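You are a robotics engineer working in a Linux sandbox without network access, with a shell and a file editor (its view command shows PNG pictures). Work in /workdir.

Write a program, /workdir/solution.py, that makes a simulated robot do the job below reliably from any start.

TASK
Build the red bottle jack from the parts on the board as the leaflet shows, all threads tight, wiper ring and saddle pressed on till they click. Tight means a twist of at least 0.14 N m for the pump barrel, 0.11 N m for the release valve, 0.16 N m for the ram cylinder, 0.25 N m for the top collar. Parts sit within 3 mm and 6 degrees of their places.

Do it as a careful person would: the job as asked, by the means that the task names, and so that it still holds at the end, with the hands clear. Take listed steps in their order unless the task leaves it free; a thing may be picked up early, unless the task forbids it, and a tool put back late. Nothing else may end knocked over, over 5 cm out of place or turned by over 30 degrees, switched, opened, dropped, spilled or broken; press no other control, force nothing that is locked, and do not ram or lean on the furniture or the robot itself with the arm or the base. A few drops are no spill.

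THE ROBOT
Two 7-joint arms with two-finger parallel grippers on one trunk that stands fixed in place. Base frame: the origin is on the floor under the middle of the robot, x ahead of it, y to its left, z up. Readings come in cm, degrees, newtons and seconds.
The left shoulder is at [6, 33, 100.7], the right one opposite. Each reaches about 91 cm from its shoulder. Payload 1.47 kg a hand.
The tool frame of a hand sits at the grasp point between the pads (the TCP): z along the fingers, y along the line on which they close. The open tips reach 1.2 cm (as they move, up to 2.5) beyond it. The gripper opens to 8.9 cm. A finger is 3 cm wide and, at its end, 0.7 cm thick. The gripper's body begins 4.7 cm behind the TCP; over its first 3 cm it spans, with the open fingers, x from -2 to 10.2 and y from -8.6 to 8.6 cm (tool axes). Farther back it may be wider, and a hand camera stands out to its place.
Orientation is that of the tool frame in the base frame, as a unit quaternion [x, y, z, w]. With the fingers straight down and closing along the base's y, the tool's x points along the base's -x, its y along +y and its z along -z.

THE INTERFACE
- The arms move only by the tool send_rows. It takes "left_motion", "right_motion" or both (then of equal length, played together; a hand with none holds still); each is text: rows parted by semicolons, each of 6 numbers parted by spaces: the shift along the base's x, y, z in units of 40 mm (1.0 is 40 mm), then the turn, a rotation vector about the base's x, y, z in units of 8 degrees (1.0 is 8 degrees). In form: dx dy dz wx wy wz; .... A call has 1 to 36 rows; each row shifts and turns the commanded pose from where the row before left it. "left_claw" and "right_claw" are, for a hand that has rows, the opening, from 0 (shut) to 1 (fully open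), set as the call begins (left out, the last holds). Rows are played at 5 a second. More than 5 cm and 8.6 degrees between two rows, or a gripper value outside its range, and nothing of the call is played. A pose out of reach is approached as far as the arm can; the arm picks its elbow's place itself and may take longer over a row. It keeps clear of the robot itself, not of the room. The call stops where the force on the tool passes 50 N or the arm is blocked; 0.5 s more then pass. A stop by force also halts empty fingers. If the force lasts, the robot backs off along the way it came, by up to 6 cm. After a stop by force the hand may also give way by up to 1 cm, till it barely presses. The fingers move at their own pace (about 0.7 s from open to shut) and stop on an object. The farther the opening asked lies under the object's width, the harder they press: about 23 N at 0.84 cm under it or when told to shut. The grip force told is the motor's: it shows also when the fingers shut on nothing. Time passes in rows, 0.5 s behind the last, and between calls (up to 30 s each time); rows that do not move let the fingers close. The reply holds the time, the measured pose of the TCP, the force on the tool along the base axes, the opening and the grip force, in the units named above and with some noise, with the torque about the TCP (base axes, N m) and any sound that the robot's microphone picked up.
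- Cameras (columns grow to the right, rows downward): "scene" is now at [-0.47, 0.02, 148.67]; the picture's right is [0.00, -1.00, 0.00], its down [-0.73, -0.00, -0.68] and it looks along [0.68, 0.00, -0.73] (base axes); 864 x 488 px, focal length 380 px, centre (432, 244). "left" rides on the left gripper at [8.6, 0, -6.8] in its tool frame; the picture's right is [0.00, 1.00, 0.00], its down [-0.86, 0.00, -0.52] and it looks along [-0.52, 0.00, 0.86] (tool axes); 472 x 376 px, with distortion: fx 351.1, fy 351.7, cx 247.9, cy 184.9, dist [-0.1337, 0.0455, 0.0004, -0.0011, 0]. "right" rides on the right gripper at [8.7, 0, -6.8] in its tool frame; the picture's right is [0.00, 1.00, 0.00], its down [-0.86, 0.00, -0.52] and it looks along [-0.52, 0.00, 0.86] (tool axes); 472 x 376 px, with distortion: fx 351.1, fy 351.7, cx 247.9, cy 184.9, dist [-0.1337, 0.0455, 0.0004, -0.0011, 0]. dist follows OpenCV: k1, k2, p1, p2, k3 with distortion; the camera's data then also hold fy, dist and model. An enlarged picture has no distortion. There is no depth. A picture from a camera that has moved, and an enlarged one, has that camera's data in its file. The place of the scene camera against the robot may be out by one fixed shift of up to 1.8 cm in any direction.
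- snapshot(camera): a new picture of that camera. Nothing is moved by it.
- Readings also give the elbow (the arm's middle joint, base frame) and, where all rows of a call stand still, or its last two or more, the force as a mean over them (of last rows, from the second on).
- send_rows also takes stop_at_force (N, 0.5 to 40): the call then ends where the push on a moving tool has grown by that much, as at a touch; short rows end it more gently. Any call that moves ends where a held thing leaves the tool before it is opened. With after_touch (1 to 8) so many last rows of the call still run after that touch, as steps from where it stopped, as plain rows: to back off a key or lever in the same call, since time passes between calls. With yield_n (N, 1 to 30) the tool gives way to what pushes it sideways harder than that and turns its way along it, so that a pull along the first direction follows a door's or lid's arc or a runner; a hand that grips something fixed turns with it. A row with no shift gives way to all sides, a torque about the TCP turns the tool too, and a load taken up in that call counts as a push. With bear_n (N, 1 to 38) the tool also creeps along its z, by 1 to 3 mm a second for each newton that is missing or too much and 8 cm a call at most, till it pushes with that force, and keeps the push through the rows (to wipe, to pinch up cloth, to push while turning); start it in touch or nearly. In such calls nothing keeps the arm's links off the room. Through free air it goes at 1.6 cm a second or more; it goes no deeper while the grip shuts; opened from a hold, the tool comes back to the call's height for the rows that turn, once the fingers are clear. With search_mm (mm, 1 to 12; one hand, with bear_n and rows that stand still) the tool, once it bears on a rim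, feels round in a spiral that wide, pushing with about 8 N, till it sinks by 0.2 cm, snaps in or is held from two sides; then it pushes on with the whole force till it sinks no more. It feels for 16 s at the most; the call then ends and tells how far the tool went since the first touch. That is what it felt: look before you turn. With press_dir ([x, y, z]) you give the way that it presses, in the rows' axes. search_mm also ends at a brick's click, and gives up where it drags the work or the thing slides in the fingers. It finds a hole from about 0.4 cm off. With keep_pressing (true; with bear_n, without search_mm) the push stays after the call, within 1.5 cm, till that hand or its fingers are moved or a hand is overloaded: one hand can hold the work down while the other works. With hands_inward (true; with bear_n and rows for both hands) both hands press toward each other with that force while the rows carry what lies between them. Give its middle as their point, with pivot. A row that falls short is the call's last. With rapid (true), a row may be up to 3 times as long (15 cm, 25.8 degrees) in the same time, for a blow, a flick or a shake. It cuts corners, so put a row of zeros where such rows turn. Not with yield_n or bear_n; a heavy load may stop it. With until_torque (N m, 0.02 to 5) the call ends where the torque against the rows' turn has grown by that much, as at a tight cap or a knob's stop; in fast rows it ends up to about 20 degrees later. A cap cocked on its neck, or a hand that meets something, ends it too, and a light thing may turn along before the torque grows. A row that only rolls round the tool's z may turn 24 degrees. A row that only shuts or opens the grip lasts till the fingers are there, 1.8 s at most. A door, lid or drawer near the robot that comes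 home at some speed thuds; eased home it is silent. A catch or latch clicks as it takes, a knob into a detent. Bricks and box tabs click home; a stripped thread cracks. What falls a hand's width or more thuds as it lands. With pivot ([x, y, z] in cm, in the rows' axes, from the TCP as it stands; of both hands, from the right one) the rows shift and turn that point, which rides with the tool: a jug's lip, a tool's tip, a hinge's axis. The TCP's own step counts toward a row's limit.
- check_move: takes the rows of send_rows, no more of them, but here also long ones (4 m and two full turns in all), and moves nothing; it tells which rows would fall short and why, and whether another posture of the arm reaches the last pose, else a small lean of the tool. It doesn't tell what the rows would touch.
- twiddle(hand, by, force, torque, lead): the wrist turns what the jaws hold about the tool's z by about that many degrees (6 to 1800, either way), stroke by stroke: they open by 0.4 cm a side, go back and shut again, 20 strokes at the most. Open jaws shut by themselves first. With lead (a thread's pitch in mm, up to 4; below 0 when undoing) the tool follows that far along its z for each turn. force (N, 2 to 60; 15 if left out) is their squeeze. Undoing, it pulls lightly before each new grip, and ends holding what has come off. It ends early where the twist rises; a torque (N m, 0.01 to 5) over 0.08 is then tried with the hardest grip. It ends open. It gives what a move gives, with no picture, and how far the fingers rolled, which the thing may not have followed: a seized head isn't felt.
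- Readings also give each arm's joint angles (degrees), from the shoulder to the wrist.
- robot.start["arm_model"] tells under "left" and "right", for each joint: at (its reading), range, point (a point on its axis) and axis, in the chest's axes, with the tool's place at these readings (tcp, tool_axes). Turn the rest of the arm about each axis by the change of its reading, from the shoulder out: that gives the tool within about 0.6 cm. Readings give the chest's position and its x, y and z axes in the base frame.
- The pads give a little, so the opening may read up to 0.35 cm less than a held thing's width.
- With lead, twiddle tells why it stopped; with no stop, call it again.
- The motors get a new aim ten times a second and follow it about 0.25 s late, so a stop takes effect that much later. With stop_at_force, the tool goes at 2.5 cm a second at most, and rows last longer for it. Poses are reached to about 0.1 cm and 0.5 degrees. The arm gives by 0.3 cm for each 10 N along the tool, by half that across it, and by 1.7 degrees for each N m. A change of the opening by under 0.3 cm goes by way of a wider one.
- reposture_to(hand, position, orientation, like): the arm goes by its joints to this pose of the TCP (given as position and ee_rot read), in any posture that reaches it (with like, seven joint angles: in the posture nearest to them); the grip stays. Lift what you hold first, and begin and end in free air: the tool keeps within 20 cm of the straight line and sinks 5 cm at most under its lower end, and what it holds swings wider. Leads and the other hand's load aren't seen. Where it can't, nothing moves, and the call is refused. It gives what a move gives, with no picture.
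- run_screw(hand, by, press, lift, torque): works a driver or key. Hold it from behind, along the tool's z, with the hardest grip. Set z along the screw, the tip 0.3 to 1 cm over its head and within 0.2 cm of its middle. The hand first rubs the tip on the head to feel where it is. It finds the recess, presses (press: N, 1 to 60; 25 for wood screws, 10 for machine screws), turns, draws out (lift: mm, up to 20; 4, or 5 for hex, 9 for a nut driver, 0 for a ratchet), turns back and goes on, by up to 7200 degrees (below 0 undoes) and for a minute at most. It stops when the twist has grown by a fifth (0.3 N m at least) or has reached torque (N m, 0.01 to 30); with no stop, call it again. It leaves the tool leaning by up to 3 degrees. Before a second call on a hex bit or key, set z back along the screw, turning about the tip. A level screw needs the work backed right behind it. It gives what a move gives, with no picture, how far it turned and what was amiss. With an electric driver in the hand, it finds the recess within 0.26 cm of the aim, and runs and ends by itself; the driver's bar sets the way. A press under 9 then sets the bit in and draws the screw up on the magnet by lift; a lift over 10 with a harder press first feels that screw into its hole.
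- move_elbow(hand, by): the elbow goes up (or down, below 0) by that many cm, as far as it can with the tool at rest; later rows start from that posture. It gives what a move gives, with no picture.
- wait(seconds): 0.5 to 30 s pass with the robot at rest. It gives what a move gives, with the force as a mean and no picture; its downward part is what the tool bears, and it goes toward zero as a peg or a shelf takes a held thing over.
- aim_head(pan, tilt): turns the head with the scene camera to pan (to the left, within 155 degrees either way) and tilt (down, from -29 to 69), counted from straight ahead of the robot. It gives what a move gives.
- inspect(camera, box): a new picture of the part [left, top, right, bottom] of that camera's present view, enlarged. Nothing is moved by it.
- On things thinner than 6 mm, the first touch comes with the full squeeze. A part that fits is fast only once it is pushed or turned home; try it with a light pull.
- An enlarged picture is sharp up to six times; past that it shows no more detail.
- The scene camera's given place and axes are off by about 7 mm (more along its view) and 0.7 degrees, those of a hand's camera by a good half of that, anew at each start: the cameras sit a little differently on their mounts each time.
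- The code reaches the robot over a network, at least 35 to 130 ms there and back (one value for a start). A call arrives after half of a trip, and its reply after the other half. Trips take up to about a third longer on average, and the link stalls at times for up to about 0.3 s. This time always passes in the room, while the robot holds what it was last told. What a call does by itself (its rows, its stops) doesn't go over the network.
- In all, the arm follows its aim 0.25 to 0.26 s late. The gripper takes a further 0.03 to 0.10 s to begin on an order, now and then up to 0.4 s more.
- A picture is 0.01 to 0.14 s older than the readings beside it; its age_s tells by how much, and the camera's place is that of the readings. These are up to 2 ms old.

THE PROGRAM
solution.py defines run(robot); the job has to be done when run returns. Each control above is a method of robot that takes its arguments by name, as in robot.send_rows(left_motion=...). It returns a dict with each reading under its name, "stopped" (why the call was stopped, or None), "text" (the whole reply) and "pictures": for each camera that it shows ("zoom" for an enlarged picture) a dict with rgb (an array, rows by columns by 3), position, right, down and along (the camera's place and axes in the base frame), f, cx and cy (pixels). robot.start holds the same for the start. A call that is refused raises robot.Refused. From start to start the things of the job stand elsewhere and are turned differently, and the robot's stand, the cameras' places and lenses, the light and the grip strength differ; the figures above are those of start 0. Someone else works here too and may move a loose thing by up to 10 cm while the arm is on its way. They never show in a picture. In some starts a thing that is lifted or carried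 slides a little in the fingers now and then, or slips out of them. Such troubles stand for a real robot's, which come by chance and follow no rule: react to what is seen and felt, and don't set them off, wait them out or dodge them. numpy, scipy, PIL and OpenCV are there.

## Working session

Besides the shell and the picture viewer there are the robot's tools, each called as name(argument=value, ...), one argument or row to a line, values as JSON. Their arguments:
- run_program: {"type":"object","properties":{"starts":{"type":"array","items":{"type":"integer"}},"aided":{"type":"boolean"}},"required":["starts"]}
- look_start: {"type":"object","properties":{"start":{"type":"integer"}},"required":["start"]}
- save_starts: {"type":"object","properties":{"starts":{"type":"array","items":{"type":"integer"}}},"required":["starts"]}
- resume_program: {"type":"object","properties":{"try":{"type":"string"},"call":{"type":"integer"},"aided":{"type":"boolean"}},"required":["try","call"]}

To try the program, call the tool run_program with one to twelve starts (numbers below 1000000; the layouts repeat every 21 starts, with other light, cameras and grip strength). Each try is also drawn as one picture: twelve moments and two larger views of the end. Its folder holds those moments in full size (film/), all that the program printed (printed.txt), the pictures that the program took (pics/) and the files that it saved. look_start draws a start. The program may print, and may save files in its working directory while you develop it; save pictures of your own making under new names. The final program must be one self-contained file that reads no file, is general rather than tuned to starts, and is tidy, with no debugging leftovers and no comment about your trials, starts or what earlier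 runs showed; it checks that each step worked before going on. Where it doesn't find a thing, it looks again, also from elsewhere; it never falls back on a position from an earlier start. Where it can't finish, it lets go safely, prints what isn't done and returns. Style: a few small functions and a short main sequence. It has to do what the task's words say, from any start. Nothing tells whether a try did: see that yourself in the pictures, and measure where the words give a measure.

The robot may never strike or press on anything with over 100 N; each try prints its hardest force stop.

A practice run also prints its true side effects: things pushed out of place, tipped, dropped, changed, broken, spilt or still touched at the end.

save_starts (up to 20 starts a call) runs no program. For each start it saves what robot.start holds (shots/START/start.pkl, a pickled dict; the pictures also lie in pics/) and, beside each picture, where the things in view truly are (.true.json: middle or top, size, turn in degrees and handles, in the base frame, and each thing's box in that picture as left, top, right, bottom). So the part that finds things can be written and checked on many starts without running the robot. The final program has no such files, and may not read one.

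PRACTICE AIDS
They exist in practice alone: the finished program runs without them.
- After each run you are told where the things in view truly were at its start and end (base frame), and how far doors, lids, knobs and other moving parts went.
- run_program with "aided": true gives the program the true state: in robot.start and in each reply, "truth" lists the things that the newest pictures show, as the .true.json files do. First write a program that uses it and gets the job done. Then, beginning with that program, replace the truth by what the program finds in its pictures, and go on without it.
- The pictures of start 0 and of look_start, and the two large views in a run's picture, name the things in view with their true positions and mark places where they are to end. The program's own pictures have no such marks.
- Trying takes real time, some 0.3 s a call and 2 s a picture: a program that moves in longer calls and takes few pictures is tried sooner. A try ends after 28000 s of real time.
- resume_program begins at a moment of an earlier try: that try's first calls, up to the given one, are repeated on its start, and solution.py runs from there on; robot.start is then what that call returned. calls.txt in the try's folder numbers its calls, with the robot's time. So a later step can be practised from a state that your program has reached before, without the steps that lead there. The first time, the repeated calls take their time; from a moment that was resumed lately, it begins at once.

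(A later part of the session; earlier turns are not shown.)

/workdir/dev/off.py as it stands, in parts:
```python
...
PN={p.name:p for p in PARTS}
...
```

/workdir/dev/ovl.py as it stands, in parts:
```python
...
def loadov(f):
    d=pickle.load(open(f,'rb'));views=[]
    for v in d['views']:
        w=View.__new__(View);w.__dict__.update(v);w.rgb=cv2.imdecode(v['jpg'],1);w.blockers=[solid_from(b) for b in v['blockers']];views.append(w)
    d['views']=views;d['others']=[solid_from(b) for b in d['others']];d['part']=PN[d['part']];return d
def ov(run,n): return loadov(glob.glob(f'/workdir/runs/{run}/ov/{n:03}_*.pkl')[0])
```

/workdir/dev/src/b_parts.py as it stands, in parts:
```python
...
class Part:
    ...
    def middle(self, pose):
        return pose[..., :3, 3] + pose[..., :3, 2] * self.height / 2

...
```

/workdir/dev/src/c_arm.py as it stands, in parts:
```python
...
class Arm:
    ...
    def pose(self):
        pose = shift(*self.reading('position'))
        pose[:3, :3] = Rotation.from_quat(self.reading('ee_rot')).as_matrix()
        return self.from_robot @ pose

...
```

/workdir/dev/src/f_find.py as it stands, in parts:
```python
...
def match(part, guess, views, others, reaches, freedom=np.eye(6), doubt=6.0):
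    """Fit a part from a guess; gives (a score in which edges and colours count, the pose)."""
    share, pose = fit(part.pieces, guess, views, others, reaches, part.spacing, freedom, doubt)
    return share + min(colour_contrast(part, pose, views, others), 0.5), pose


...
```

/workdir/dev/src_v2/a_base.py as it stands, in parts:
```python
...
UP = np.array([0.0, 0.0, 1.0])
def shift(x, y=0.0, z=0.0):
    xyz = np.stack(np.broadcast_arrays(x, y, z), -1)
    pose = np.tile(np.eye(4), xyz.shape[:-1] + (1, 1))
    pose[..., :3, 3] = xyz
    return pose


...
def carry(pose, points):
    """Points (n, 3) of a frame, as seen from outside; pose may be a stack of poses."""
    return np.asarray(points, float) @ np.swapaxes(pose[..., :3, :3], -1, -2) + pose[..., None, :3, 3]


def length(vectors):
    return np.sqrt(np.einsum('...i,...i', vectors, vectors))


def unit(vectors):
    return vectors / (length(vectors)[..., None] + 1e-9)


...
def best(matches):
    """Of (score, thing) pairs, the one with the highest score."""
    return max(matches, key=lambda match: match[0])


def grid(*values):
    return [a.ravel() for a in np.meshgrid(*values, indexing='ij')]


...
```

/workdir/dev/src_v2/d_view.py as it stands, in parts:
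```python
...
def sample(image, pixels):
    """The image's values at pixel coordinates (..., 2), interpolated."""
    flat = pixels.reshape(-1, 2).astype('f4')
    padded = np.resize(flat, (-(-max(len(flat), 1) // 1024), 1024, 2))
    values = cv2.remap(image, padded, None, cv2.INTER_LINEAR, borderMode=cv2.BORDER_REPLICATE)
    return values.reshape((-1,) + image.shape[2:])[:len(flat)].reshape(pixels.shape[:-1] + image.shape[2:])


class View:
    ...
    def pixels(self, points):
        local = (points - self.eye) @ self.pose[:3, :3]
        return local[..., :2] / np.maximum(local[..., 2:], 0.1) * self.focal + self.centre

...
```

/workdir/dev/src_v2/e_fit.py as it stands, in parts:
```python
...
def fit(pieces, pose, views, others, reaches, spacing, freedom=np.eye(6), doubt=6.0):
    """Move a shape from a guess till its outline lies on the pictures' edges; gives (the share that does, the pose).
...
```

```bash
cd /workdir/dev; cat src/i_look.py src/z_dev.py; cat devtools.py; cat ovl.py fake.py
```

```text
# ---------------------------------------------------------------- looking

TOUR = ((-7, 27, -110, 0), (8, 26, -40, 12), (-5, 27, 10, 25), (4, 25, 80, 12),
        (-8, 16, 140, 0), (6, 9, 50, 20), (-6, 8, -20, 28), (2, 6, -100, 8))
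SURE, LIKELY = 0.85, 0.68
EASIEST_FIRST = [PARTS[number] for number in (6, 8, 7, 9, 3, 5, 4, 0, 10, 2, 1)]


def face_board(site):
    """Take the hands out of the head's view, find the board and turn the head to it."""
    head = site.finders['scene']
    for arm in site.arms:
        arm.go(raised(arm.pose, max(0, arm.shoulder[2] + 18 - arm.pose[2, 3])), arm.parking_pose(head.eye + 90 * head.pose[:3, 2]))
    pan, tilt = site.robot.start['head pan, tilt']
    for aside in (0, 30, -30, 70, -70):
        site.robot.aim_head(pan=pan + aside, tilt=tilt)
        head = site.snapshot('scene')
        board = find_board(head)
        if board is not None:
            way = carry(board, [[-2, 0, 0]])[0] - head.eye
            site.robot.aim_head(pan=float(heading(way)), tilt=float(angle_between(way, UP) - 90))
            site.finders['scene'] = View('scene', site.robot.snapshot(camera='scene')['pictures']['scene'])
            site.reframe(board)
            return
    raise Trouble('the board is not in sight')


def point_camera(site, arm, target, roll, least_lean, least_reach):
    """Aim a hand's camera at a point from high above the work; tell whether the arm could."""
    bearing = heading(target - arm.shoulder)
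    lean, reach = grid(np.arange(least_lean, 60, 3), np.arange(least_reach, 56, 2))
    poses = viewing_pose(target, np.outer(lean, carry(turn(z=bearing), [[0, -1, 0]])), bearing + roll, reach)
    poses = poses[(poses[:, 2, 3] > 20) & (arm.strain(poses) < 0.3)]
    for pose in poses[crowding(site, arm, poses, hand_balls(OPEN), margin=2) < 2][:1]:
        with contextlib.suppress(Trouble):
            travel(site, arm, pose)
            arm.rest()
            return True
    trace('  no vantage', arm.name, target, roll, len(poses))  # DEV
    return False


def tour(site):
    """Pictures of the whole work area from many sides."""
    views = []
    for arm in site.arms:
        park(site, arm)
    for y, cameras in ((22, ['scene']), (-22, ['scene']), (0, ['scene', 'left', 'right'])):
        views += site.close_ups(np.transpose(grid((-18, 17), (y - 17, y + 17), (BENCH, 4))), cameras, margin=0)
    near = [arm for arm in site.arms if length(arm.shoulder[:2]) < 84]
    for side in (1, -1):
        arm = max(near or site.arms, key=lambda arm: arm.side * side)
        for x, y, roll, lean in TOUR:
            if point_camera(site, arm, np.array([x, y * side, 0]), roll * side, lean, 38):
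                views.append(site.snapshot(arm.name))
        park(site, arm)
    return views


def look_around(site, points):
    """Enlarged pictures of some points from above, by the nearer hand, from three sides."""
    middle, views = points.mean(0), []
    arm = min(site.arms, key=lambda arm: length(arm.shoulder - middle))
    for roll, lean in ((-100, 10), (0, 15), (100, 10)):
        if point_camera(site, arm, middle, roll, lean, 26):
            views += site.close_ups(points, [arm.name])
    park(site, arm)
    return views


def take_bearings(site, views):
    """From the first tour: the cameras' true mounts, the board's exact pose and colour, and the leaflet's place."""
    site.mounts = calibrate(views)
    for view in views:
        view.pose = view.pose @ site.mounts[view.camera]
    share, board = best(fit([*BASE, BOARD], shift(*depth * unit(views[0].eye)), views, [], (1.5, 1, 0.7, 0.5, 0.3, 0.2), 1, UPRIGHT)
                        for depth in range(-10, 7, 2))
    if share < 0.45:
        raise Trouble('the base of the jack is not in sight')
    site.reframe(fit([*BASE, *HOLDERS, BOARD], board, views, [], (0.3, 0.2, 0.2, 0.1, 0.1, 0.1), 0.5, UPRIGHT)[1], views)
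    trace('board', share, board[:3, 3], 'ERR', (site.from_robot @ true_board(start_number()))[:3, 3], len(views))  # DEV
    top = np.transpose(grid(np.arange(-12, 6, 1.5), np.arange(-27, 28, 1.5), 0))
    for camera in site.mounts:
        colours = np.vstack([sample(view.rgb, view.pixels(top[view.shows(top)])) for view in views if view.camera == camera])
        site.board_colours[camera] = np.log(np.median(colours, axis=0) + 12).astype('f4')
    for view in views:
        view.board_colour = site.board_colours[view.camera]
    share, leaflet = best(fit(LEAFLET, shift(x, y), views, [], (2, 2, 1, 0.5, 0.3, 0.2), 1, LEVEL)
                          for x in (-4, -1) for y in range(50, 61, 3))
    trace('leaflet', share, leaflet[:2, 3])  # DEV
    if share > 0.4:
        site.leaflet = [solid.at(leaflet) for solid in LEAFLET]


def examine(site, part, guesses):
    """Look closely at a place where the part may be, from more sides if in doubt; gives the best (score, pose)."""
    points, others = carry(guesses[0], part.skin), site.solids(part)
    views = site.close_ups(points)
    score, pose = best(refine(part, guess, views, others) for guess in guesses)
    note('examine', part, pose, views, score)  # DEV
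    if score < SURE or abs(pose[2, 2]) < 0.999:
        views += look_around(site, points)
        guesses = [*guesses, *pose @ shift(0, 0, (-0.3, 0, 0.3))] + [part.reversed(pose)] * (not part.reversible)
        score, pose = best(refine(part, guess, views, others) for guess in guesses)
        note('around', part, pose, views, score)  # DEV
    return score, pose


def find_parts(site, views):
    """Find all the loose parts anew in the pictures of a tour, and map what else lies about."""
    former, site.poses = site.poses, {part: site.poses[part] for part in site.fitted}
    volume, places = colour_volume(views), resting_places(VICE + site.leaflet)
    matches = {}
    for part in EASIEST_FIRST:
        if part not in site.fitted:
            matches[part] = list(distinct(part, search(part, views, volume, places, site.solids())))
            site.poses[part] = matches[part][0]
    for part, poses in matches.items():
        seen = []
        while poses and len(seen) < 3 and not any(score > SURE for score, _ in seen):
            near = [length(part.middle(pose) - part.middle(poses[0])) < 1.5 for pose in poses]
            seen.append(examine(site, part, list(itertools.compress(poses, near))))
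            poses = list(itertools.compress(poses, np.logical_not(near)))
        site.poses[part] = right_way_round(part, best(seen)[1], former.get(part))
    site.map_clutter(views)


def is_still_there(site, part):
    """Look again at a loose part, and note any small shift."""
    views = site.close_ups(carry(site.poses[part], part.skin))
    score, pose = refine(part, site.poses[part], views, site.solids(part))
    note('still', part, pose, views, score)  # DEV
    if score > LIKELY and length(carry(pose, part.ends) - carry(site.poses[part], part.ends)).max() < 0.25:
        return True
    score, pose = examine(site, part, [site.poses[part]])
    if score > LIKELY:
        site.poses[part] = pose
    return score > LIKELY


def locate(site, part):
    """Make sure of a part's place; if it has gone from there, search the bench."""
    for _ in range(3):
        if part in site.poses and (site.is_engaged(part, site.poses[part]) or is_still_there(site, part)):
            return
        print(f'Looking for the {part.name}.')
        find_parts(site, tour(site))
    raise Trouble(f'the {part.name} is nowhere to be seen')


def is_seated(site, part):
    """Look at a part that was let go at its seat: note where it is now, and tell whether it is home."""
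    left_at, home = site.poses[part], site.seat(part, part.heights.seated)
    home = swung(home, home[:3, 3], heading((left_at @ inverse(home))[:3, 0]))
    guesses = raised(home, np.arange(0, max(left_at[2, 3] - home[2, 3], 0) + 0.7, 0.3))
    points, others, views = carry(home, part.skin), site.solids(part), []
    for look, freedom in ((site.close_ups, UPRIGHT), (partial(look_around, site), np.eye(6))):
        views += look(points)
        score, pose = best(match(part, guess, views, others, (0.2, 0.15, 0.1), freedom, doubt=2) for guess in guesses)
        note('seated', part, pose, views, score, (pose - home)[:3, 3])  # DEV
        if score > LIKELY and length(carry(pose - home, part.ends))[1] < 0.25:
            site.poses[part] = home
            return True
    site.poses[part] = pose
    if score < LIKELY:
        del site.poses[part]
    return False


exec(open('/workdir/dev/devtools.py').read())  # DEV
import pickle, time, os, re, sys, traceback
np.set_printoptions(suppress=True, precision=2, linewidth=200)
BASES={0:(57,4),5:(57,4),1:(62,-1),17:(62,-1),2:(62,9),7:(62,9),3:(67,-11),4:(67,-11),16:(67,-11),6:(67,-1),8:(62,-6),9:(67,4),12:(67,4),19:(67,4),10:(62,4),13:(62,4),15:(62,4),11:(57,-1),14:(62,-11),20:(67,9),18:(48.08,53.74)}
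def true_board(s): return shift(*BASES[s%21],87.4)@turn(z=45*(s%21==18))
INRUN='_start' in os.path.basename(os.getcwd())
DEV={'truth':{},'calls':0,'n':0,'site':None,'t':0}
def fmt(a): return ' '.join(re.sub(r'\s+',' ',str(round(float(v),2) if isinstance(v,(float,np.floating)) else v)) for v in a)
def trace(*a):
    if INRUN: open('trace.txt','a').write(fmt(a)+'\n')
    else: print(fmt(a),flush=True)
def extra(r): return [l[:200] for l in r['text'].split('\n') if not l.startswith(('left_','right_','time','chest','head pan','left joints','right joints','stops so far'))]
class Spy:
    def __init__(s,robot): s.r=robot;s.start=robot.start;s.Refused=robot.Refused
    def __getattr__(s,n):
        def call(**k):
            DEV['calls']+=1;short={a:(f"{v.count(';')+1}r" if a.endswith('motion') else v) for a,v in k.items()}
            try: r=getattr(s.r,n)(**k)
            except s.Refused as e:
                open('log.txt','a').write(f"{DEV['calls']} {n} {short} REFUSED {e}\n");raise
            if 'truth' in r and r.get('pictures'): DEV['truth'].update({t['name']:dict(t,call=DEV['calls']) for t in r['truth']})
            h='left' if 'left_motion' in k or k.get('hand')=='left' else 'right';DEV['t']=r.get('time',DEV['t'])
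            more=[r.get(f'{h}_{w}') for w in('position','wrist_force','torque','gripper_width','joint angles')] if f'{h}_position' in r else ''
            open('log.txt','a').write(f"{DEV['calls']} t{DEV['t']} {n} {short} {more} {extra(r) if n not in('inspect','snapshot') else ''}\n")
            if 'sound' in r['text'] or 'heard' in r['text']: trace('  SOUND',DEV['calls'],extra(r))
            return r
        return call
def truth_of(part):
    t=DEV['truth'].get(part.name)
    if not t or t['call']<DEV['calls']-3: return None
    return carry(DEV['site'].from_robot,[t['centre']])[0],t['tilt'],t['yaw']
def true(site,part):
    if not DEV['truth']: return ''
    site.robot.snapshot(camera='scene');t=truth_of(part)
    if t is None:
        site.robot.snapshot(camera='left');site.robot.snapshot(camera='right');t=truth_of(part)
    return 'TRUE none' if t is None else fmt(['TRUE',t[0]-[0,0,part.height/2],t[1],t[2]])
def overlay(views,pieces,pose,others=(),size=300):
    c=carry(pose,[np.mean([p.pose[:3,3] for p in pieces],0)])[0];zs=[p.pose[2,3]+k*p.half[2] for p in pieces for k in(-1,1)];half=max(np.ptp(zs)/2,*[p.size.max() for p in pieces])*1.1+1.1;c=carry(pose,[[0,0,(max(zs)+min(zs))/2]])[0];out=[]
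    for v in views:
        q=v.pixels(c);k=half*v.focal[0]/length(v.eye-c);src=cv2.GaussianBlur(v.rgb,(0,0),.8*k/size) if k>size*.8 else v.rgb
        M=np.array([[2*k/size,0,q[0]-k],[0,2*k/size,q[1]-k]]);im=cv2.warpAffine(src,M,(size,size),flags=cv2.INTER_CUBIC|cv2.WARP_INVERSE_MAP)
        P,_=visible_edges(pieces,pose,v,others,half/14)
        for u in (v.pixels(carry(pose,P))-q+k)*size/2/k: cv2.circle(im,tuple(int(x) for x in (u*8).clip(-1e5,1e5)),7,(0,255,0),-1,cv2.LINE_AA,3)
        out.append(im)
    return out
def note(tag,part,pose,views,*more):
    DEV['n']+=1;t=truth_of(part)
    trace(f"  #{DEV['n']} {tag}",''.join(v.camera[0] for v in views),*more,'tilt',angle_between(pose[:3,2],UP),*(['ERR',part.middle(pose)-t[0],t[1]] if t else []))
    if INRUN and views:
        os.makedirs('ov',exist_ok=True);site=DEV['site'];out=overlay(views,part.pieces,pose,site.solids(part))
        im=np.hstack((out+[0*out[0]]*3)[:max(3,min(len(out),6))]);cv2.putText(im,f"{DEV['n']} {tag}",(4,14),0,.5,(255,255,0),1)
        cv2.imwrite(f"ov/{DEV['n']:03}_{tag}.jpg",im[...,::-1])
        light=[]
        for v in views:
            d={k:x for k,x in v.__dict__.items() if k not in('tones','colours','unblocked','rgb','blockers')}
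            d['jpg']=cv2.imencode('.jpg',v.rgb,[cv2.IMWRITE_JPEG_QUALITY,95])[1];d['blockers']=[b.__dict__ for b in v.blockers];light.append(d)
        pickle.dump(dict(part=part.name,pose=pose,views=light,others=[b.__dict__ for b in site.solids(part)],truth=t,arms=[(a.pose,a.opening,a.held if a.part else None) for a in site.arms],old=site.poses.get(part),base=site.base),open(f"ov/{DEV['n']:03}_{tag}.pkl",'wb'))
import resource
def usage(): r=resource.getrusage(resource.RUSAGE_SELF);return f'cpu {r.ru_utime+r.ru_stime:.0f}s rss {r.ru_maxrss//1024}MB'
def start_number(): return int(os.getcwd().split('_start')[1])
KEEP=('from_robot','base','mounts','board_colours','clutter')
def save_state(site,k):
    d={a:getattr(site,a) for a in KEEP};d['clutter']=d['clutter'].astype('f2');d['leaflet']=[b.__dict__ for b in site.leaflet];d['poses']=[site.poses.get(p) for p in PARTS]
    if k and os.path.exists('state0.pkl'): d['clutter']=os.path.abspath('state0.pkl')
    pickle.dump(d,open(f'state{k}.pkl','wb'));trace('STATE',k,'call',DEV['calls'],'t',DEV['t'],usage())
def solid_from(d):
    b=Solid.__new__(Solid);b.__dict__.update(d);return b
def load_state(site,f):
    d=pickle.load(open(f,'rb'))
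    if isinstance(d['clutter'],str): d['clutter']=pickle.load(open(d['clutter'],'rb'))['clutter']
    for a in KEEP: setattr(site,a,d[a])
    site.clutter=site.clutter.astype('f4');site.leaflet=[solid_from(b) for b in d['leaflet']]
    for p,q in zip(PARTS,d['poses']): site.poses[p]=q
    site.fitted=PARTS[:int(re.findall(r'\d+',f)[-1])] if 'runs' in f else []
    for a in site.arms: a.from_robot=site.from_robot
from off import *
def loadov(f):
    d=pickle.load(open(f,'rb'));views=[]
    for v in d['views']:
        w=View.__new__(View);w.__dict__.update(v);w.rgb=cv2.imdecode(v['jpg'],1);w.blockers=[solid_from(b) for b in v['blockers']];views.append(w)
    d['views']=views;d['others']=[solid_from(b) for b in d['others']];d['part']=PN[d['part']];return d
def ov(run,n): return loadov(glob.glob(f'/workdir/runs/{run}/ov/{n:03}_*.pkl')[0])
from off import *
class FakeRobot:
    def __init__(s,n): s.start=pickle.load(open(f'/workdir/shots/{n}/start.pkl','rb'))
def setpose(arm,pose,w=None):
    p=inverse(arm.from_robot)@pose;arm.reply=dict(arm.reply)
    arm.reply[arm.name+'_position']=p[:3,3];arm.reply[arm.name+'_ee_rot']=Rotation.from_matrix(p[:3,:3]).as_quat()
    if w is not None: arm.reply[arm.name+'_gripper_width']=w
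def true_poses(s,site):
    G=pickle.load(open(f'/workdir/dev/data/g{s}.pkl','rb'))[0];TR=pickle.load(open(f'/workdir/dev/data/s{s}.pkl','rb'))[2];T=inverse(true_board(s))
    for p in PARTS:
        t=TR[p.name];c=carry(T,[t['centre']])[0];g=G[p.name];tilt=t['tilt']
        if p.reversible and tilt>135: tilt=180-tilt
        site.poses[p]=shift(*c)@turn(*unit(lean_to(g[:3,2]))*tilt)@turn(z=90*(not p.round))@shift(0,0,-p.height/2)
def fake_site(s):
    site=Site(FakeRobot(s));site.from_robot=inverse(true_board(s))
    for a in site.arms: a.from_robot=site.from_robot;setpose(a,a.parking_pose(np.zeros(3)))
    true_poses(s,site);f=f'/workdir/dev/data/c{s}.pkl'
    if not os.path.exists(f):
        views=load(s)[0][1:]
        q,L=best((fit(LEAFLET,shift(x,y),views,[],(2,2,1,.5,.3,.2),1,LEVEL) for x in(-4,-1) for y in range(50,61,3)))
        site.leaflet=[q.at(L) for q in LEAFLET];site.map_clutter(views);pickle.dump((L,site.heights,site.clutter.astype('f2'),None),open(f,'wb'))
    L,site.heights,c,_=pickle.load(open(f,'rb'));site.clutter=c.astype('f4');site.leaflet=[q.at(L) for q in LEAFLET]
    return site
if __name__=='__main__':
    for s in map(int,sys.argv[1:]): fake_site(s)
def run_site(run,k):
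    s=int(run.split('start')[1])%21;site=Site(FakeRobot(s));load_state(site,f'/workdir/runs/{run}/state{k}.pkl')
    site.poses={p:q for p,q in site.poses.items() if q is not None}
    for a in site.arms: setpose(a,a.parking_pose(np.zeros(3)))
    return site
def pitch(m): return int(round(np.degrees(np.arctan2(-m.grip[0,2],-m.grip[2,2]))))
```

```bash
cd /workdir/runs; grep -n -A30 "STATE 3" 020_start23/trace.txt | cut -c1-200 | head -50; cat 020_start23/printed.txt | tail -5
```

```text
61:STATE 3 call 452 t 682.3 cpu 99s rss 444MB
62- #29 still slr 1.21 tilt 0.0 ERR [ 0.07 -0.08 -0.04] 0
63-release valve left pitch -0.0 w 0.6 3.0 True t 682.3 call 455
64- #30 take slr 1.18 [0.01 0.01 0. ] tilt 0.0 ERR [ 0.05 -0.05 -0.01] 0
65- shut 0.67 [-0.4 -0.5 0.4] 27.6
66- #31 held slr 0.51 0.45 [-0.03 0. 0.05] 3.24 tilt 0.26 ERR [ 0.06 -0.07 1.08] 1
67- entered True [0.04 5.2 2.42] [-0.4 0.6 0.5]
68- searched [-0.02 5.22 2.42] [ 0. -0.3 -0.5] ['the left tool went since the first touch: [-0.16, 0.03, -0.01]', 'stopped in row 10 (left hand): it sank and bears again, or is held from two sides; th
69-TROUBLE the release valve does not go in call 480
70-END 747.5 3 cpu 104s rss 444MB
The check valve is fitted.
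The pump barrel is fitted.
The pump plunger is fitted.
Trying again, as the release valve does not go in.
Stopped, as the release valve does not come up. Not fitted: release valve, ram cylinder, tank seal, oil tank, ram, top collar, wiper ring, saddle
```

```bash
cd /workdir/runs; grep -n -A60 "STATE 7" 020_start31/trace.txt | cut -c1-170 | head -70; cat 020_start31/printed.txt | tail -9
```

```text
132:STATE 7 call 1048 t 1529.5 cpu 149s rss 470MB
133- #58 still slr 0.85 tilt 0.0 ERR [-0. -0.06 -0.06] 0
134-ram left pitch -20.0 w 2.2 2.27 True t 1529.5 call 1051
135- #59 take slr 0.97 [ 0.03 -0.01 0. ] tilt 0.0 ERR [ 0.03 -0.07 -0.06] 0
136- shut 2.16 [ 0.1 -0.5 1.1] 27.3
137- #60 held slr 0.5 0.56 [-0.24 0. 0.77] 1.22 tilt 0.39 ERR [0.02 0.09 0.96] 2
138- entered True [-0.06 -0.06 14.15] [ 0.8 -1. -1.9]
139- searched [ 0.11 -0.14 14.1 ] [-1.3 0.6 0.9] ['the left tool went since the first touch: [0.2, -0.13, -0.05]']
140-TROUBLE the ram does not go in call 1079
141- #61 held slr 0.63 0.69 [0.57 0. 1.34] 4.57 tilt 4.36 ERR [0.1 0.06 0.08] 4
142- put [ 0.04 -0.11 0.07] [-0.2 -0.1 -2.8] TRUE [ 0.97 20.84 0.01] 1 18.0
143- #62 still slr 1.0 tilt 0.0 ERR [ 0.06 -0.02 -0.05] 0
144-ram left pitch 20.0 w 2.2 2.42 True t 1621.9 call 1102
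145- #63 take slr 0.86 [-0.12 -0.07 0. ] tilt 0.08 ERR [ 0.05 -0. 0.06] 0
146- shut 2.19 [-0.9 -0.3 0.2] 27.7
147-TROUBLE the left arm did not get there (stopped in row 4 (left hand): the held thing left the tool; the commanded pose is now the measured one) call 1119
148- #64 still slr 0.33 tilt 0.0 ERR [ 2.92 1.14 -0.1 ] 0
149- #65 examine slr 0.32 tilt 0.0 ERR [ 2.93 1.15 -0.17] 0
150- #66 around slrlll 0.23 tilt 0.0 ERR [ 2.95 1.16 -0.09] 0
151- #67 examine slr 1.19 tilt 0.0 ERR [-0.08 -0.01 0.08] 0
152- #68 examine slr -0.06 tilt 52.1 ERR [ 22.69 -12.17 -4.08] 0
153- #69 around slrlll -0.02 tilt 52.43
154- #70 examine sr 0.27 tilt 0.0 ERR [23.44 17.49 -1.55] 0
155- #71 around srlll 0.11 tilt 28.67 ERR [23.19 17.42 -1.44] 0
156- #72 examine slr 0.0 tilt 17.27 ERR [ 3.37 -19.26 1.16] 0
157- #73 around slrlll 0.2 tilt 0.0
158- #74 examine slr 1.2 tilt 180.0 ERR [ 0.05 -0.07 0.07] 0
159- #75 examine slr 1.11 tilt 76.79 ERR [ 0.08 -0.04 0.03] 80
160- #76 around slrlll 1.15 tilt 76.13 ERR [ 0.08 -0.04 0.03] 80
161- #77 still slr 0.07 tilt 0.0 ERR [ 4.16 -19.26 1.06] 0
162- #78 examine slr -0.04 tilt 8.07 ERR [ 3.97 -18.45 0.81] 0
163- #79 around slrlll 0.17 tilt 0.0
164- #80 examine slr 1.2 tilt 0.0 ERR [-0.06 0.01 0.08] 0
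165- #81 examine sr 0.27 tilt 26.94 ERR [23.66 16.94 -1.78] 0
166- #82 around srlll 0.26 tilt 22.75
167- #83 examine sl 0.09 tilt 90.0 ERR [-15.85 -54.48 -8.87] 0
168- #84 around slrrr 0.04 tilt 90.0
169- #85 examine slr -0.05 tilt 19.1 ERR [ 3.36 -19.07 1.27] 0
170- #86 around slrlll -0.02 tilt 17.9
171- #87 examine slr 1.21 tilt 180.0 ERR [ 0.02 -0.06 0.1 ] 0
172- #88 examine slr 1.11 tilt 79.11 ERR [ 0.09 -0.03 0.06] 80
173- #89 around slrlll 1.15 tilt 77.0 ERR [ 0.07 -0.04 0.06] 80
174- #90 still sr 0.02 tilt 17.85 ERR [23.26 16.58 -1.08] 0
175- #91 examine sr 0.05 tilt 18.02 ERR [23.32 16.62 -1.12] 0
176- #92 around srlll 0.29 tilt 20.45
177- #93 examine slr 1.2 tilt 0.0 ERR [-0.08 0.01 0.09] 0
178- #94 examine slr 0.14 tilt 52.28 ERR [ 22.35 -12.12 -3.79] 0
179- #95 around slrlll 0.23 tilt 53.07
180- #96 examine sl 0.11 tilt 90.0 ERR [-15.95 -54.65 -8.74] 0
181- #97 around slrrr -0.02 tilt 90.0
182- #98 examine slr -0.16 tilt 16.74 ERR [ 3.47 -19.31 1.01] 0
183- #99 around slrlll 0.15 tilt 0.0
184- #100 examine slr 1.21 tilt 180.0 ERR [ 0.02 -0.07 0.07] 0
185- #101 examine slr 1.11 tilt 78.54 ERR [ 0.07 -0.03 0.02] 80
186- #102 around slrlll 1.14 tilt 77.25 ERR [ 0.06 -0.04 0.04] 80
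187-END 2542.0 7 cpu 272s rss 471MB
Looking for the oil tank.
The oil tank is fitted.
Trying again, as the ram does not go in.
Trying again, as the left arm did not get there (stopped in row 4 (left hand): the held thing left the tool; the commanded pose is now the measured one).
The ram slipped out of the fingers.
Looking for the ram.
Looking for the ram.
Looking for the ram.
Stopped, as the ram is nowhere to be seen. Not fitted: ram, top collar, wiper ring, saddle
```

```bash
cd /workdir/dev; cat off.py | head -40; cat mont.py; python mont.py 1 1 ../runs/020_start23/ov/031_held.jpg ../runs/020_start31/ov/060_held.jpg ../runs/020_start31/ov/061_held.jpg; grep -n "^47[0-9]\|^48[0-9]" ../runs/020_start23/log.txt | cut -c1-260
```

```text
import sys,os,glob
for f in sorted(glob.glob('/workdir/dev/src/*.py')): exec(compile(open(f).read(),f,'exec'))
BASES={0:(57,4),5:(57,4),1:(62,-1),17:(62,-1),2:(62,9),7:(62,9),3:(67,-11),4:(67,-11),16:(67,-11),6:(67,-1),8:(62,-6),9:(67,4),12:(67,4),19:(67,4),10:(62,4),13:(62,4),15:(62,4),11:(57,-1),14:(62,-11),20:(67,9),18:(48.08,53.74)}
def true_board(s): return shift(*BASES[s%21],87.4)@turn(z=45*(s%21==18))
def load(s,true=True):
    B,log,TR=pickle.load(open(f'/workdir/dev/data/s{s}.pkl','rb'))
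    views=[View(c,p) for c,p in log]
    for v in views:v.pose=inverse(B)@v.given
    f=f'/workdir/dev/data/m{s}.pkl'
    if not os.path.exists(f): pickle.dump(calibrate(views),open(f,'wb'))
    M=pickle.load(open(f,'rb'));T=true_board(s)
    for v in views:v.pose=inverse(T if true else B)@v.given@M[v.camera]
    C=np.eye(4);C[:3]=np.transpose([[0,1,0],[-.8561,0,-.5168],LENS_AXIS,LENS])
    for v in views:
        if v.camera!='scene': v.blockers=[q.at(inverse(T if true else B)@v.given@inverse(C)) for q in hand_solids(8.89)[:8]]
    P=carry(np.eye(4) if true else inverse(B)@T,np.transpose(grid(np.arange(-12,6,1.5),np.arange(-27,28,1.5),[0.])))
    for cam in M:
        c=np.median(np.vstack([np.log(sample(v.rgb,v.pixels(P[v.shows(P)])).astype('f4')+12) for v in views if v.camera==cam]),0)
        for v in views:
            if v.camera==cam:v.board_colour=c
    truth={n:(carry(inverse(T),[t['centre']])[0],t.get('tilt'),t.get('yaw')) for n,t in TR.items() if 'centre' in t}
    return views,truth,inverse(B)@T
def save(name,rgb): cv2.imwrite(name,np.ascontiguousarray(np.clip(rgb,0,255).astype('u1')[...,::-1]))
def draw(views,items,half,n=7,size=230,others=(),c=None):
    c=carry(items[0][1],[np.mean([p.pose[:3,3] for p in items[0][0]],0)])[0] if c is None else c;out=[]
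    for v in views:
        q=v.pixels(c);k=half*v.focal[0]/length(v.eye-c)
        if v.shows(c[None])[0] or len(views)<=n:
            M=np.array([[2*k/size,0,q[0]-k],[0,2*k/size,q[1]-k]]);im=cv2.warpAffine(v.rgb,M,(size,size),flags=cv2.INTER_CUBIC|cv2.WARP_INVERSE_MAP)
            for (pieces,pose),col in zip(items,itertools.cycle([(0,255,0),(255,0,255),(0,255,255)])):
                P,_=visible_edges(pieces,pose,v,others,half/12)
                for u in (v.pixels(carry(pose,P))-q+k)*size/2/k: cv2.circle(im,tuple(int(x) for x in (u*8).clip(-1e5,1e5)),6,col,-1,cv2.LINE_AA,3)
            out.append(im)
    return np.hstack((out+[np.zeros((size,size,3),'u1')]*n)[:n])
PN={p.name:p for p in PARTS}
if __name__=='__main__':
    for s in map(int,sys.argv[1:]): load(s)
import sys
from PIL import Image
def mont(files,out,cols=2,scale=1.0):
    ims=[Image.open(f).convert('RGB') for f in files]
    if scale!=1: ims=[i.resize((int(i.width*scale),int(i.height*scale)),Image.LANCZOS) for i in ims]
    w=max(i.width for i in ims);h=max(i.height for i in ims)
    W=Image.new('RGB',(w*cols,h*((len(ims)+cols-1)//cols)))
    for k,i in enumerate(ims): W.paste(i,(w*(k%cols),h*(k//cols)))
    W.save(out)
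if __name__=='__main__':
    mont(sys.argv[3:],'/tmp/m.png',int(sys.argv[1]),float(sys.argv[2]))
470:470 t710.1 send_rows {'left_motion': '1r', 'left_claw': 0.0} [[53.58, 21.1, 92.45], [-0.4, -0.5, 0.4], [0.01, 0.0, 0.02], 0.67, [-3.9, 6.6, 18.7, 116.6, -2.9, 57.0, 107.3]] []
471:471 t712.0 send_rows {'left_motion': '6r', 'stop_at_force': 10} [[53.57, 20.98, 95.03], [0.0, 0.6, -0.6], [-0.01, -0.01, -0.01], 0.67, [-3.8, 5.1, 18.7, 114.1, -2.2, 61.0, 106.9]] []
472:472 t712.0 check_move {'left_motion': '6r'}  ['every row is in reach']
473:473 t713.1 send_rows {'left_motion': '1r'} [[53.53, 21.07, 97.98], [-0.8, 0.5, -0.5], [0.02, 0.03, 0.0], 0.67, [-3.8, 3.6, 18.5, 110.7, -1.6, 65.8, 106.4]] []
474:474 t718.9 send_rows {'left_motion': '5r', 'stop_at_force': 7} [[61.88, 14.27, 96.05], [0.1, -0.3, 0.3], [-0.03, -0.02, 0.0], 0.67, [3.2, 24.8, 19.2, 86.6, -8.2, 70.1, 109.6]] []
475:475 t719.8 send_rows {'left_motion': '1r'} [[61.87, 14.27, 96.09], [-0.1, -0.5, -0.1], [-0.02, 0.0, 0.02], 0.67, [3.2, 24.7, 19.3, 86.7, -8.2, 70.1, 109.6]] []
476:476 t719.8 inspect {'camera': 'scene', 'box': [391, 200, 433, 244]}  
477:477 t719.8 inspect {'camera': 'left', 'box': [185, 156, 307, 369]}  
478:478 t719.8 inspect {'camera': 'right', 'box': [239, 176, 281, 234]}  
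479:479 t722.3 send_rows {'left_motion': '5r', 'stop_at_force': 4} [[62.06, 14.12, 94.88], [-0.4, 0.6, 0.5], [0.1, -0.01, -0.02], 0.67, [3.5, 25.6, 19.0, 87.3, -8.6, 68.6, 109.9]] ["stopped in row 5 (left hand): the force on the tool changed by as much as was 
480:480 t727.3 send_rows {'left_motion': '10r', 'bear_n': 6, 'press_dir': [0, 0, -1], 'search_mm': 3} [[61.9, 14.15, 94.88], [0.0, -0.3, -0.5], [-0.02, -0.03, 0.0], 0.67, [3.4, 24.3, 18.8, 89.4, -8.4, 66.8, 109.4]] ['the left tool went since the first touch: [
481:481 t728.3 send_rows {'left_motion': '2r'} [[61.9, 14.15, 94.88], [0.0, -0.5, 0.3], [0.0, -0.03, -0.01], 0.67, [3.4, 24.3, 18.8, 89.3, -8.4, 66.8, 109.4]] []
482:482 t729.5 send_rows {'left_motion': '6r', 'stop_at_force': 10} [[61.9, 14.15, 94.89], [0.8, 0.4, 1.0], [-0.01, 0.01, -0.02], 0.67, [3.5, 24.3, 18.7, 89.3, -8.4, 66.9, 109.3]] ["stopped in row 3 (left hand): the force on the tool changed by as much as was 
483:483 t730.6 send_rows {'left_motion': '23r', 'stop_at_force': 3} [[61.9, 14.15, 94.89], [-0.7, 0.3, 0.6], [0.02, 0.01, -0.01], 0.67, [3.6, 24.3, 18.6, 89.4, -8.3, 66.7, 109.3]] ["stopped in row 2 (left hand): the force on the tool changed by as much as was 
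484:484 t731.9 send_rows {'left_motion': '2r', 'left_claw': 0.17640449438202246} [[61.9, 14.15, 94.89], [0.2, 0.2, -0.7], [-0.01, 0.0, -0.01], 1.6, [3.6, 24.3, 18.6, 89.4, -8.3, 66.7, 109.3]] []
485:485 t732.9 send_rows {'left_motion': '2r'} [[61.84, 14.08, 97.45], [0.1, 0.0, -0.6], [-0.02, 0.03, -0.02], 1.6, [3.9, 23.4, 18.6, 86.4, -7.8, 70.5, 109.0]] []
486:486 t732.9 check_move {'left_motion': '17r'}  ['every row is in reach']
487:487 t741.1 send_rows {'left_motion': '7r', 'stop_at_force': 7} [[50.68, 24.48, 106.12], [-0.7, 0.3, 1.1], [0.0, 0.02, 0.01], 1.6, [-6.0, -12.9, 11.7, 117.6, 11.8, 65.9, 105.6]] []
488:488 t743.7 send_rows {'left_motion': '10r'} [[34.23, 40.04, 118.73], [-0.1, -0.6, -0.1], [-0.01, 0.03, -0.01], 1.6, [-17.1, -41.1, -12.4, 121.4, 20.8, 90.8, 106.5]] []
489:489 t745.1 send_rows {'left_motion': '1r', 'left_claw': 1.0} [[34.25, 40.03, 118.72], [-0.4, 0.4, -0.8], [-0.03, -0.04, -0.01], 8.88, [-17.1, -41.0, -12.4, 121.4, 20.8, 90.8, 106.5]] []
```

View /tmp/m.png

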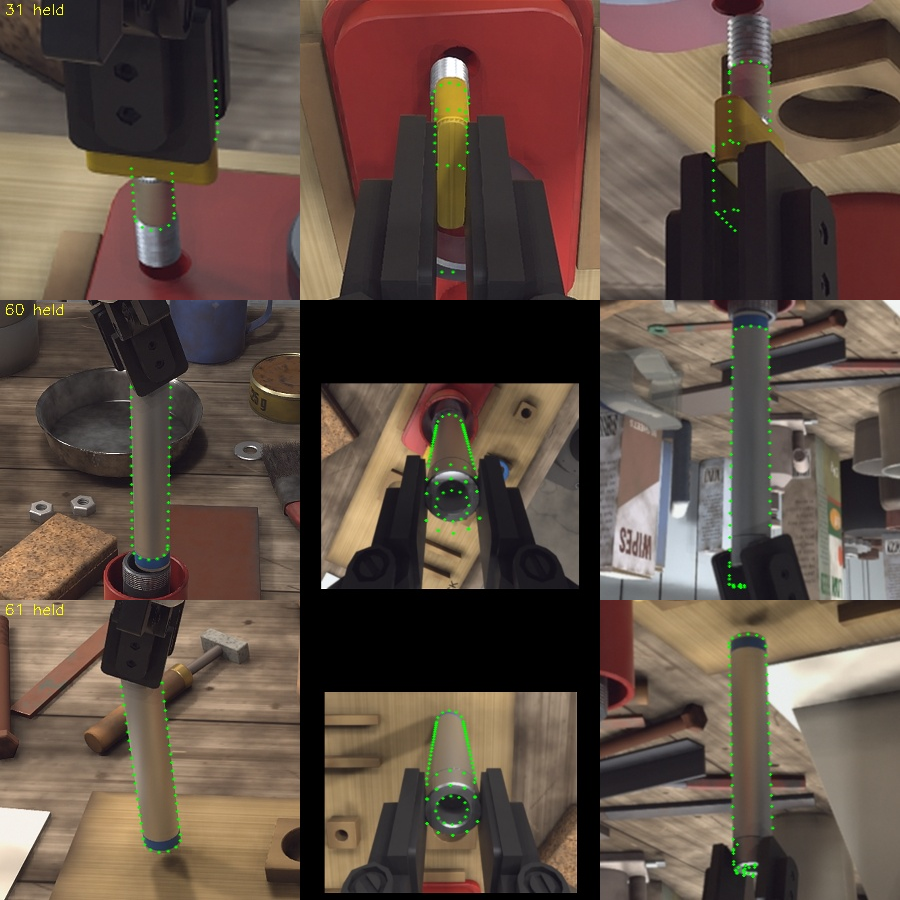

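```bash
cd /workdir/dev; cp -r src src_v3; cat > t.py <<'E'
from ovl import *
import time
ram=PN['ram']
d=ov('020_start31',61)
for v in d['views']:
    if v.camera=='left': continue
    z=np.arange(-0.2,1.4,0.1);pose=d['pose'];w=unit((v.eye-pose[:3,3])*[1,1,0])
    P=carry(pose,np.outer(z,UP))+1.1*w
    print(v.camera,[(round(a,1),int(c[1])) for a,c in zip(z,sample(v.colours,v.pixels(P)))])
print(len(glob.glob('/workdir/runs/0*/ov/*held.pkl')))
E
OMP_NUM_THREADS=1 python t.py; ls ../runs/020_start31/pics | tail -5; ls ../runs/020_start31/pics | wc -l; cat ../runs/020_start31/pics/$(ls ../runs/020_start31/pics | grep json | tail -1) | head -c 600; tail -3 ../runs/020_start31/calls.txt | cut -c1-200; df -h /workdir | tail -1
```

```text
scene [(np.float64(-0.2), 0), (np.float64(-0.1), 0), (np.float64(0.0), 0), (np.float64(0.1), 0), (np.float64(0.2), 45), (np.float64(0.3), 255), (np.float64(0.4), 255), (np.float64(0.5), 255), (np.float64(0.6), 255), (np.float64(0.7), 255), (np.float64(0.8), 211), (np.float64(0.9), 0), (np.float64(1.0), 0), (np.float64(1.1), 0), (np.float64(1.2), 0), (np.float64(1.3), 0)]
right [(np.float64(-0.2), 0), (np.float64(-0.1), 0), (np.float64(0.0), 0), (np.float64(0.1), 0), (np.float64(0.2), 0), (np.float64(0.3), 80), (np.float64(0.4), 128), (np.float64(0.5), 128), (np.float64(0.6), 177), (np.float64(0.7), 88), (np.float64(0.8), 0), (np.float64(0.9), 0), (np.float64(1.0), 0), (np.float64(1.1), 0), (np.float64(1.2), 0), (np.float64(1.3), 0)]
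157
997_zoom.png
998_zoom.json
998_zoom.png
999_zoom.json
999_zoom.png
868
{"position": [-0.24, 0.68, 149.06], "right": [0.0678, -0.9977, 0.0], "down": [-0.705, -0.0479, -0.7076], "along": [0.706, 0.048, -0.7066], "f": 3467.8, "cx": -882.6, "cy": 139.4, "age_s": 0.029}1783 2540.0 s check_move
1784 2541.2 s send_rows
1785 2542.0 s send_rows
/dev/vda        252G  4.9G   77G   6% /
```

```bash
cd /workdir/dev; cat > heldtest.py <<'E'
from ovl import *
import time
def meas(part,tool,held,views,others,mode):
    freedom = np.array([np.r_[tool[:3, 0], 0, 0, 0], np.r_[tool[:3, 2], 0, 0, 0], np.r_[0, 0, 0, tool[:3, 1]]])
    if mode==0:
        G=tool @ shift(*grid((0, -0.7, 0.7), 0, (0, -0.7, 0.7))) @ held
        share, pose = best(fit(part.pieces, g, views, others, (0.4, 0.3, 0.2, 0.1, 0.1), part.spacing, freedom[:2]) for g in G)
        s2, p2 = fit(part.pieces, pose, views, others, (0.5, 0.4, 0.3, 0.2, 0.1, 0.1), part.spacing, freedom)
        return best([(share, pose), (s2 - 0.06, p2)])
    across,down=grid((0,-0.7,0.7),np.arange(-0.8,2.5,0.4))
    G=shift(*(np.outer(across,unit(np.cross(UP,tool[:3,1])))-np.outer(down,UP)).T)@tool@held
    if mode==1:
        share, pose = best(fit(part.pieces, g, views, others, (0.4, 0.2, 0.1), part.spacing, freedom[:2]) for g in G)
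        s2, p2 = fit(part.pieces, pose, views, others, (0.5, 0.4, 0.3, 0.2, 0.1, 0.1), part.spacing, freedom)
        return best([(share, pose), (s2 - 0.06, p2)])
    if mode==2:
        return best((s-0.06*(n-2),p) for n in (2,3) for s,p in (match(part, g, views, others, (0.4, 0.3,0.2, 0.1,0.1), freedom[:n]) for g in G))
    if mode==3:
        return best((s-0.06*(n-2),p) for n in (2,3) for s,p in (fit(part.pieces, g, views, others, (0.4, 0.3,0.2, 0.1,0.1), part.spacing,freedom[:n]) for g in G))
if __name__=='__main__':
  k=int(sys.argv[1])
  for f in sorted(glob.glob('/workdir/runs/0*/ov/*held.pkl'))[k::2]:
    try: d=loadov(f)
    except Exception as e: continue
    if not d.get('truth') or 'arms' not in d: continue
    tool,_,held=[a for a in d['arms'] if a[2] is not None][0];part=d['part'];out=[]
    for mode in range(4):
        t=time.time();s,p=meas(part,tool,held,d['views'],d['others'],mode);out.append((s,length(part.middle(p)-d['truth'][0]),time.time()-t))
    print(f[14:-9],part.name.replace(' ','_'),'%.2f'%length(part.middle(tool@held)-d['truth'][0]),*['| %.2f %.2f %.1f'%o for o in out],flush=True)
E
export OMP_NUM_THREADS=1; (timeout 560 python heldtest.py 0 > /tmp/h0.txt 2>&1 & timeout 560 python heldtest.py 1 > /tmp/h1.txt 2>&1; wait); cat /tmp/h0.txt /tmp/h1.txt | wc -l; cat /tmp/h0.txt /tmp/h1.txt | awk '$3>0.25||$6>0.25||$10>0.25||$14>0.25||$18>0.25' | sort
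```

```text
157
016_start13/ov/017 check_valve 0.27 | 0.53 0.07 0.2 | 0.52 0.07 0.3 | 1.04 0.07 1.8 | 0.54 0.07 1.3
016_start13/ov/022 check_valve 0.30 | 0.63 0.05 0.3 | 0.63 0.05 0.4 | 1.13 0.05 2.1 | 0.63 0.05 1.6
016_start2/ov/020 check_valve 0.09 | 0.51 0.44 0.3 | 0.52 0.34 0.4 | 1.01 0.44 1.9 | 0.51 0.44 1.3
019_start26/ov/036 pump_plunger 0.23 | 0.53 0.04 0.4 | 0.52 0.04 0.5 | 0.74 0.74 2.1 | 0.53 0.04 1.1
019_start26/ov/048 tank_seal 0.33 | 0.70 0.06 0.4 | 0.70 0.06 0.6 | 1.20 0.06 2.4 | 0.70 0.06 1.9
019_start26/ov/060 top_collar 0.50 | 0.62 0.05 0.5 | 0.62 0.05 0.7 | 1.12 0.04 3.3 | 0.62 0.04 2.4
019_start34/ov/049 check_valve 0.15 | 0.58 0.11 0.3 | 0.59 0.11 0.4 | 0.93 0.63 2.2 | 0.58 0.11 1.9
020_start23/ov/031 release_valve 1.13 | 0.61 0.13 0.3 | 0.68 0.12 0.4 | 1.18 0.12 2.1 | 0.68 0.12 1.4
020_start24/ov/033 ram_cylinder 0.76 | 0.61 0.03 0.3 | 0.37 0.41 0.5 | 1.08 0.05 2.2 | 0.58 0.05 1.6
020_start31/ov/028 pump_plunger 0.07 | 0.52 0.24 0.2 | 0.52 0.26 0.3 | 0.75 0.23 1.7 | 0.52 0.21 1.2
020_start31/ov/060 ram 1.77 | 0.50 0.97 0.4 | 0.59 0.24 0.5 | 0.58 0.08 3.0 | 0.57 0.20 2.2
020_start31/ov/061 ram 1.22 | 0.60 0.14 0.3 | 0.60 0.15 0.5 | 0.84 0.12 2.7 | 0.61 0.12 2.1
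020_start34/ov/033 release_valve 25.25 | 0.17 25.41 0.3 | 0.17 25.41 0.4 | 0.13 25.37 2.2 | 0.15 25.11 1.5
020_start34/ov/058 oil_tank 0.57 | 0.65 0.11 0.3 | 0.60 0.13 0.5 | 1.15 0.11 2.1 | 0.65 0.11 1.9
020_start37/ov/081 saddle 1.31 | 0.39 0.99 0.2 | 0.39 3.85 0.4 | 0.65 0.93 1.7 | 0.42 3.28 1.4
020_start37/ov/086 saddle 1.30 | 0.47 0.79 0.3 | 0.45 0.82 0.4 | 0.61 0.80 2.1 | 0.47 0.80 1.5
020_start37/ov/090 saddle 1.30 | 0.47 1.22 0.4 | 0.45 1.22 0.5 | 0.57 0.79 2.3 | 0.47 1.20 1.5
020_start37/ov/093 saddle 1.27 | 0.48 1.25 0.3 | 0.48 1.26 0.4 | 0.60 1.23 2.2 | 0.48 1.25 1.3
020_start37/ov/096 saddle 1.32 | 0.48 1.20 0.3 | 0.46 1.21 0.6 | 0.57 0.87 2.0 | 0.48 1.20 1.3
020_start37/ov/099 saddle 1.40 | 0.47 1.28 0.2 | 0.46 1.28 0.3 | 0.59 0.88 1.5 | 0.47 1.28 0.9
020_start37/ov/102 saddle 1.42 | 0.47 0.78 0.3 | 0.45 0.79 0.4 | 0.62 0.83 1.8 | 0.47 0.79 1.3
020_start37/ov/107 saddle 0.30 | 0.55 0.38 0.1 | 0.55 0.38 0.2 | 1.05 0.27 1.1 | 0.55 0.27 0.9
```

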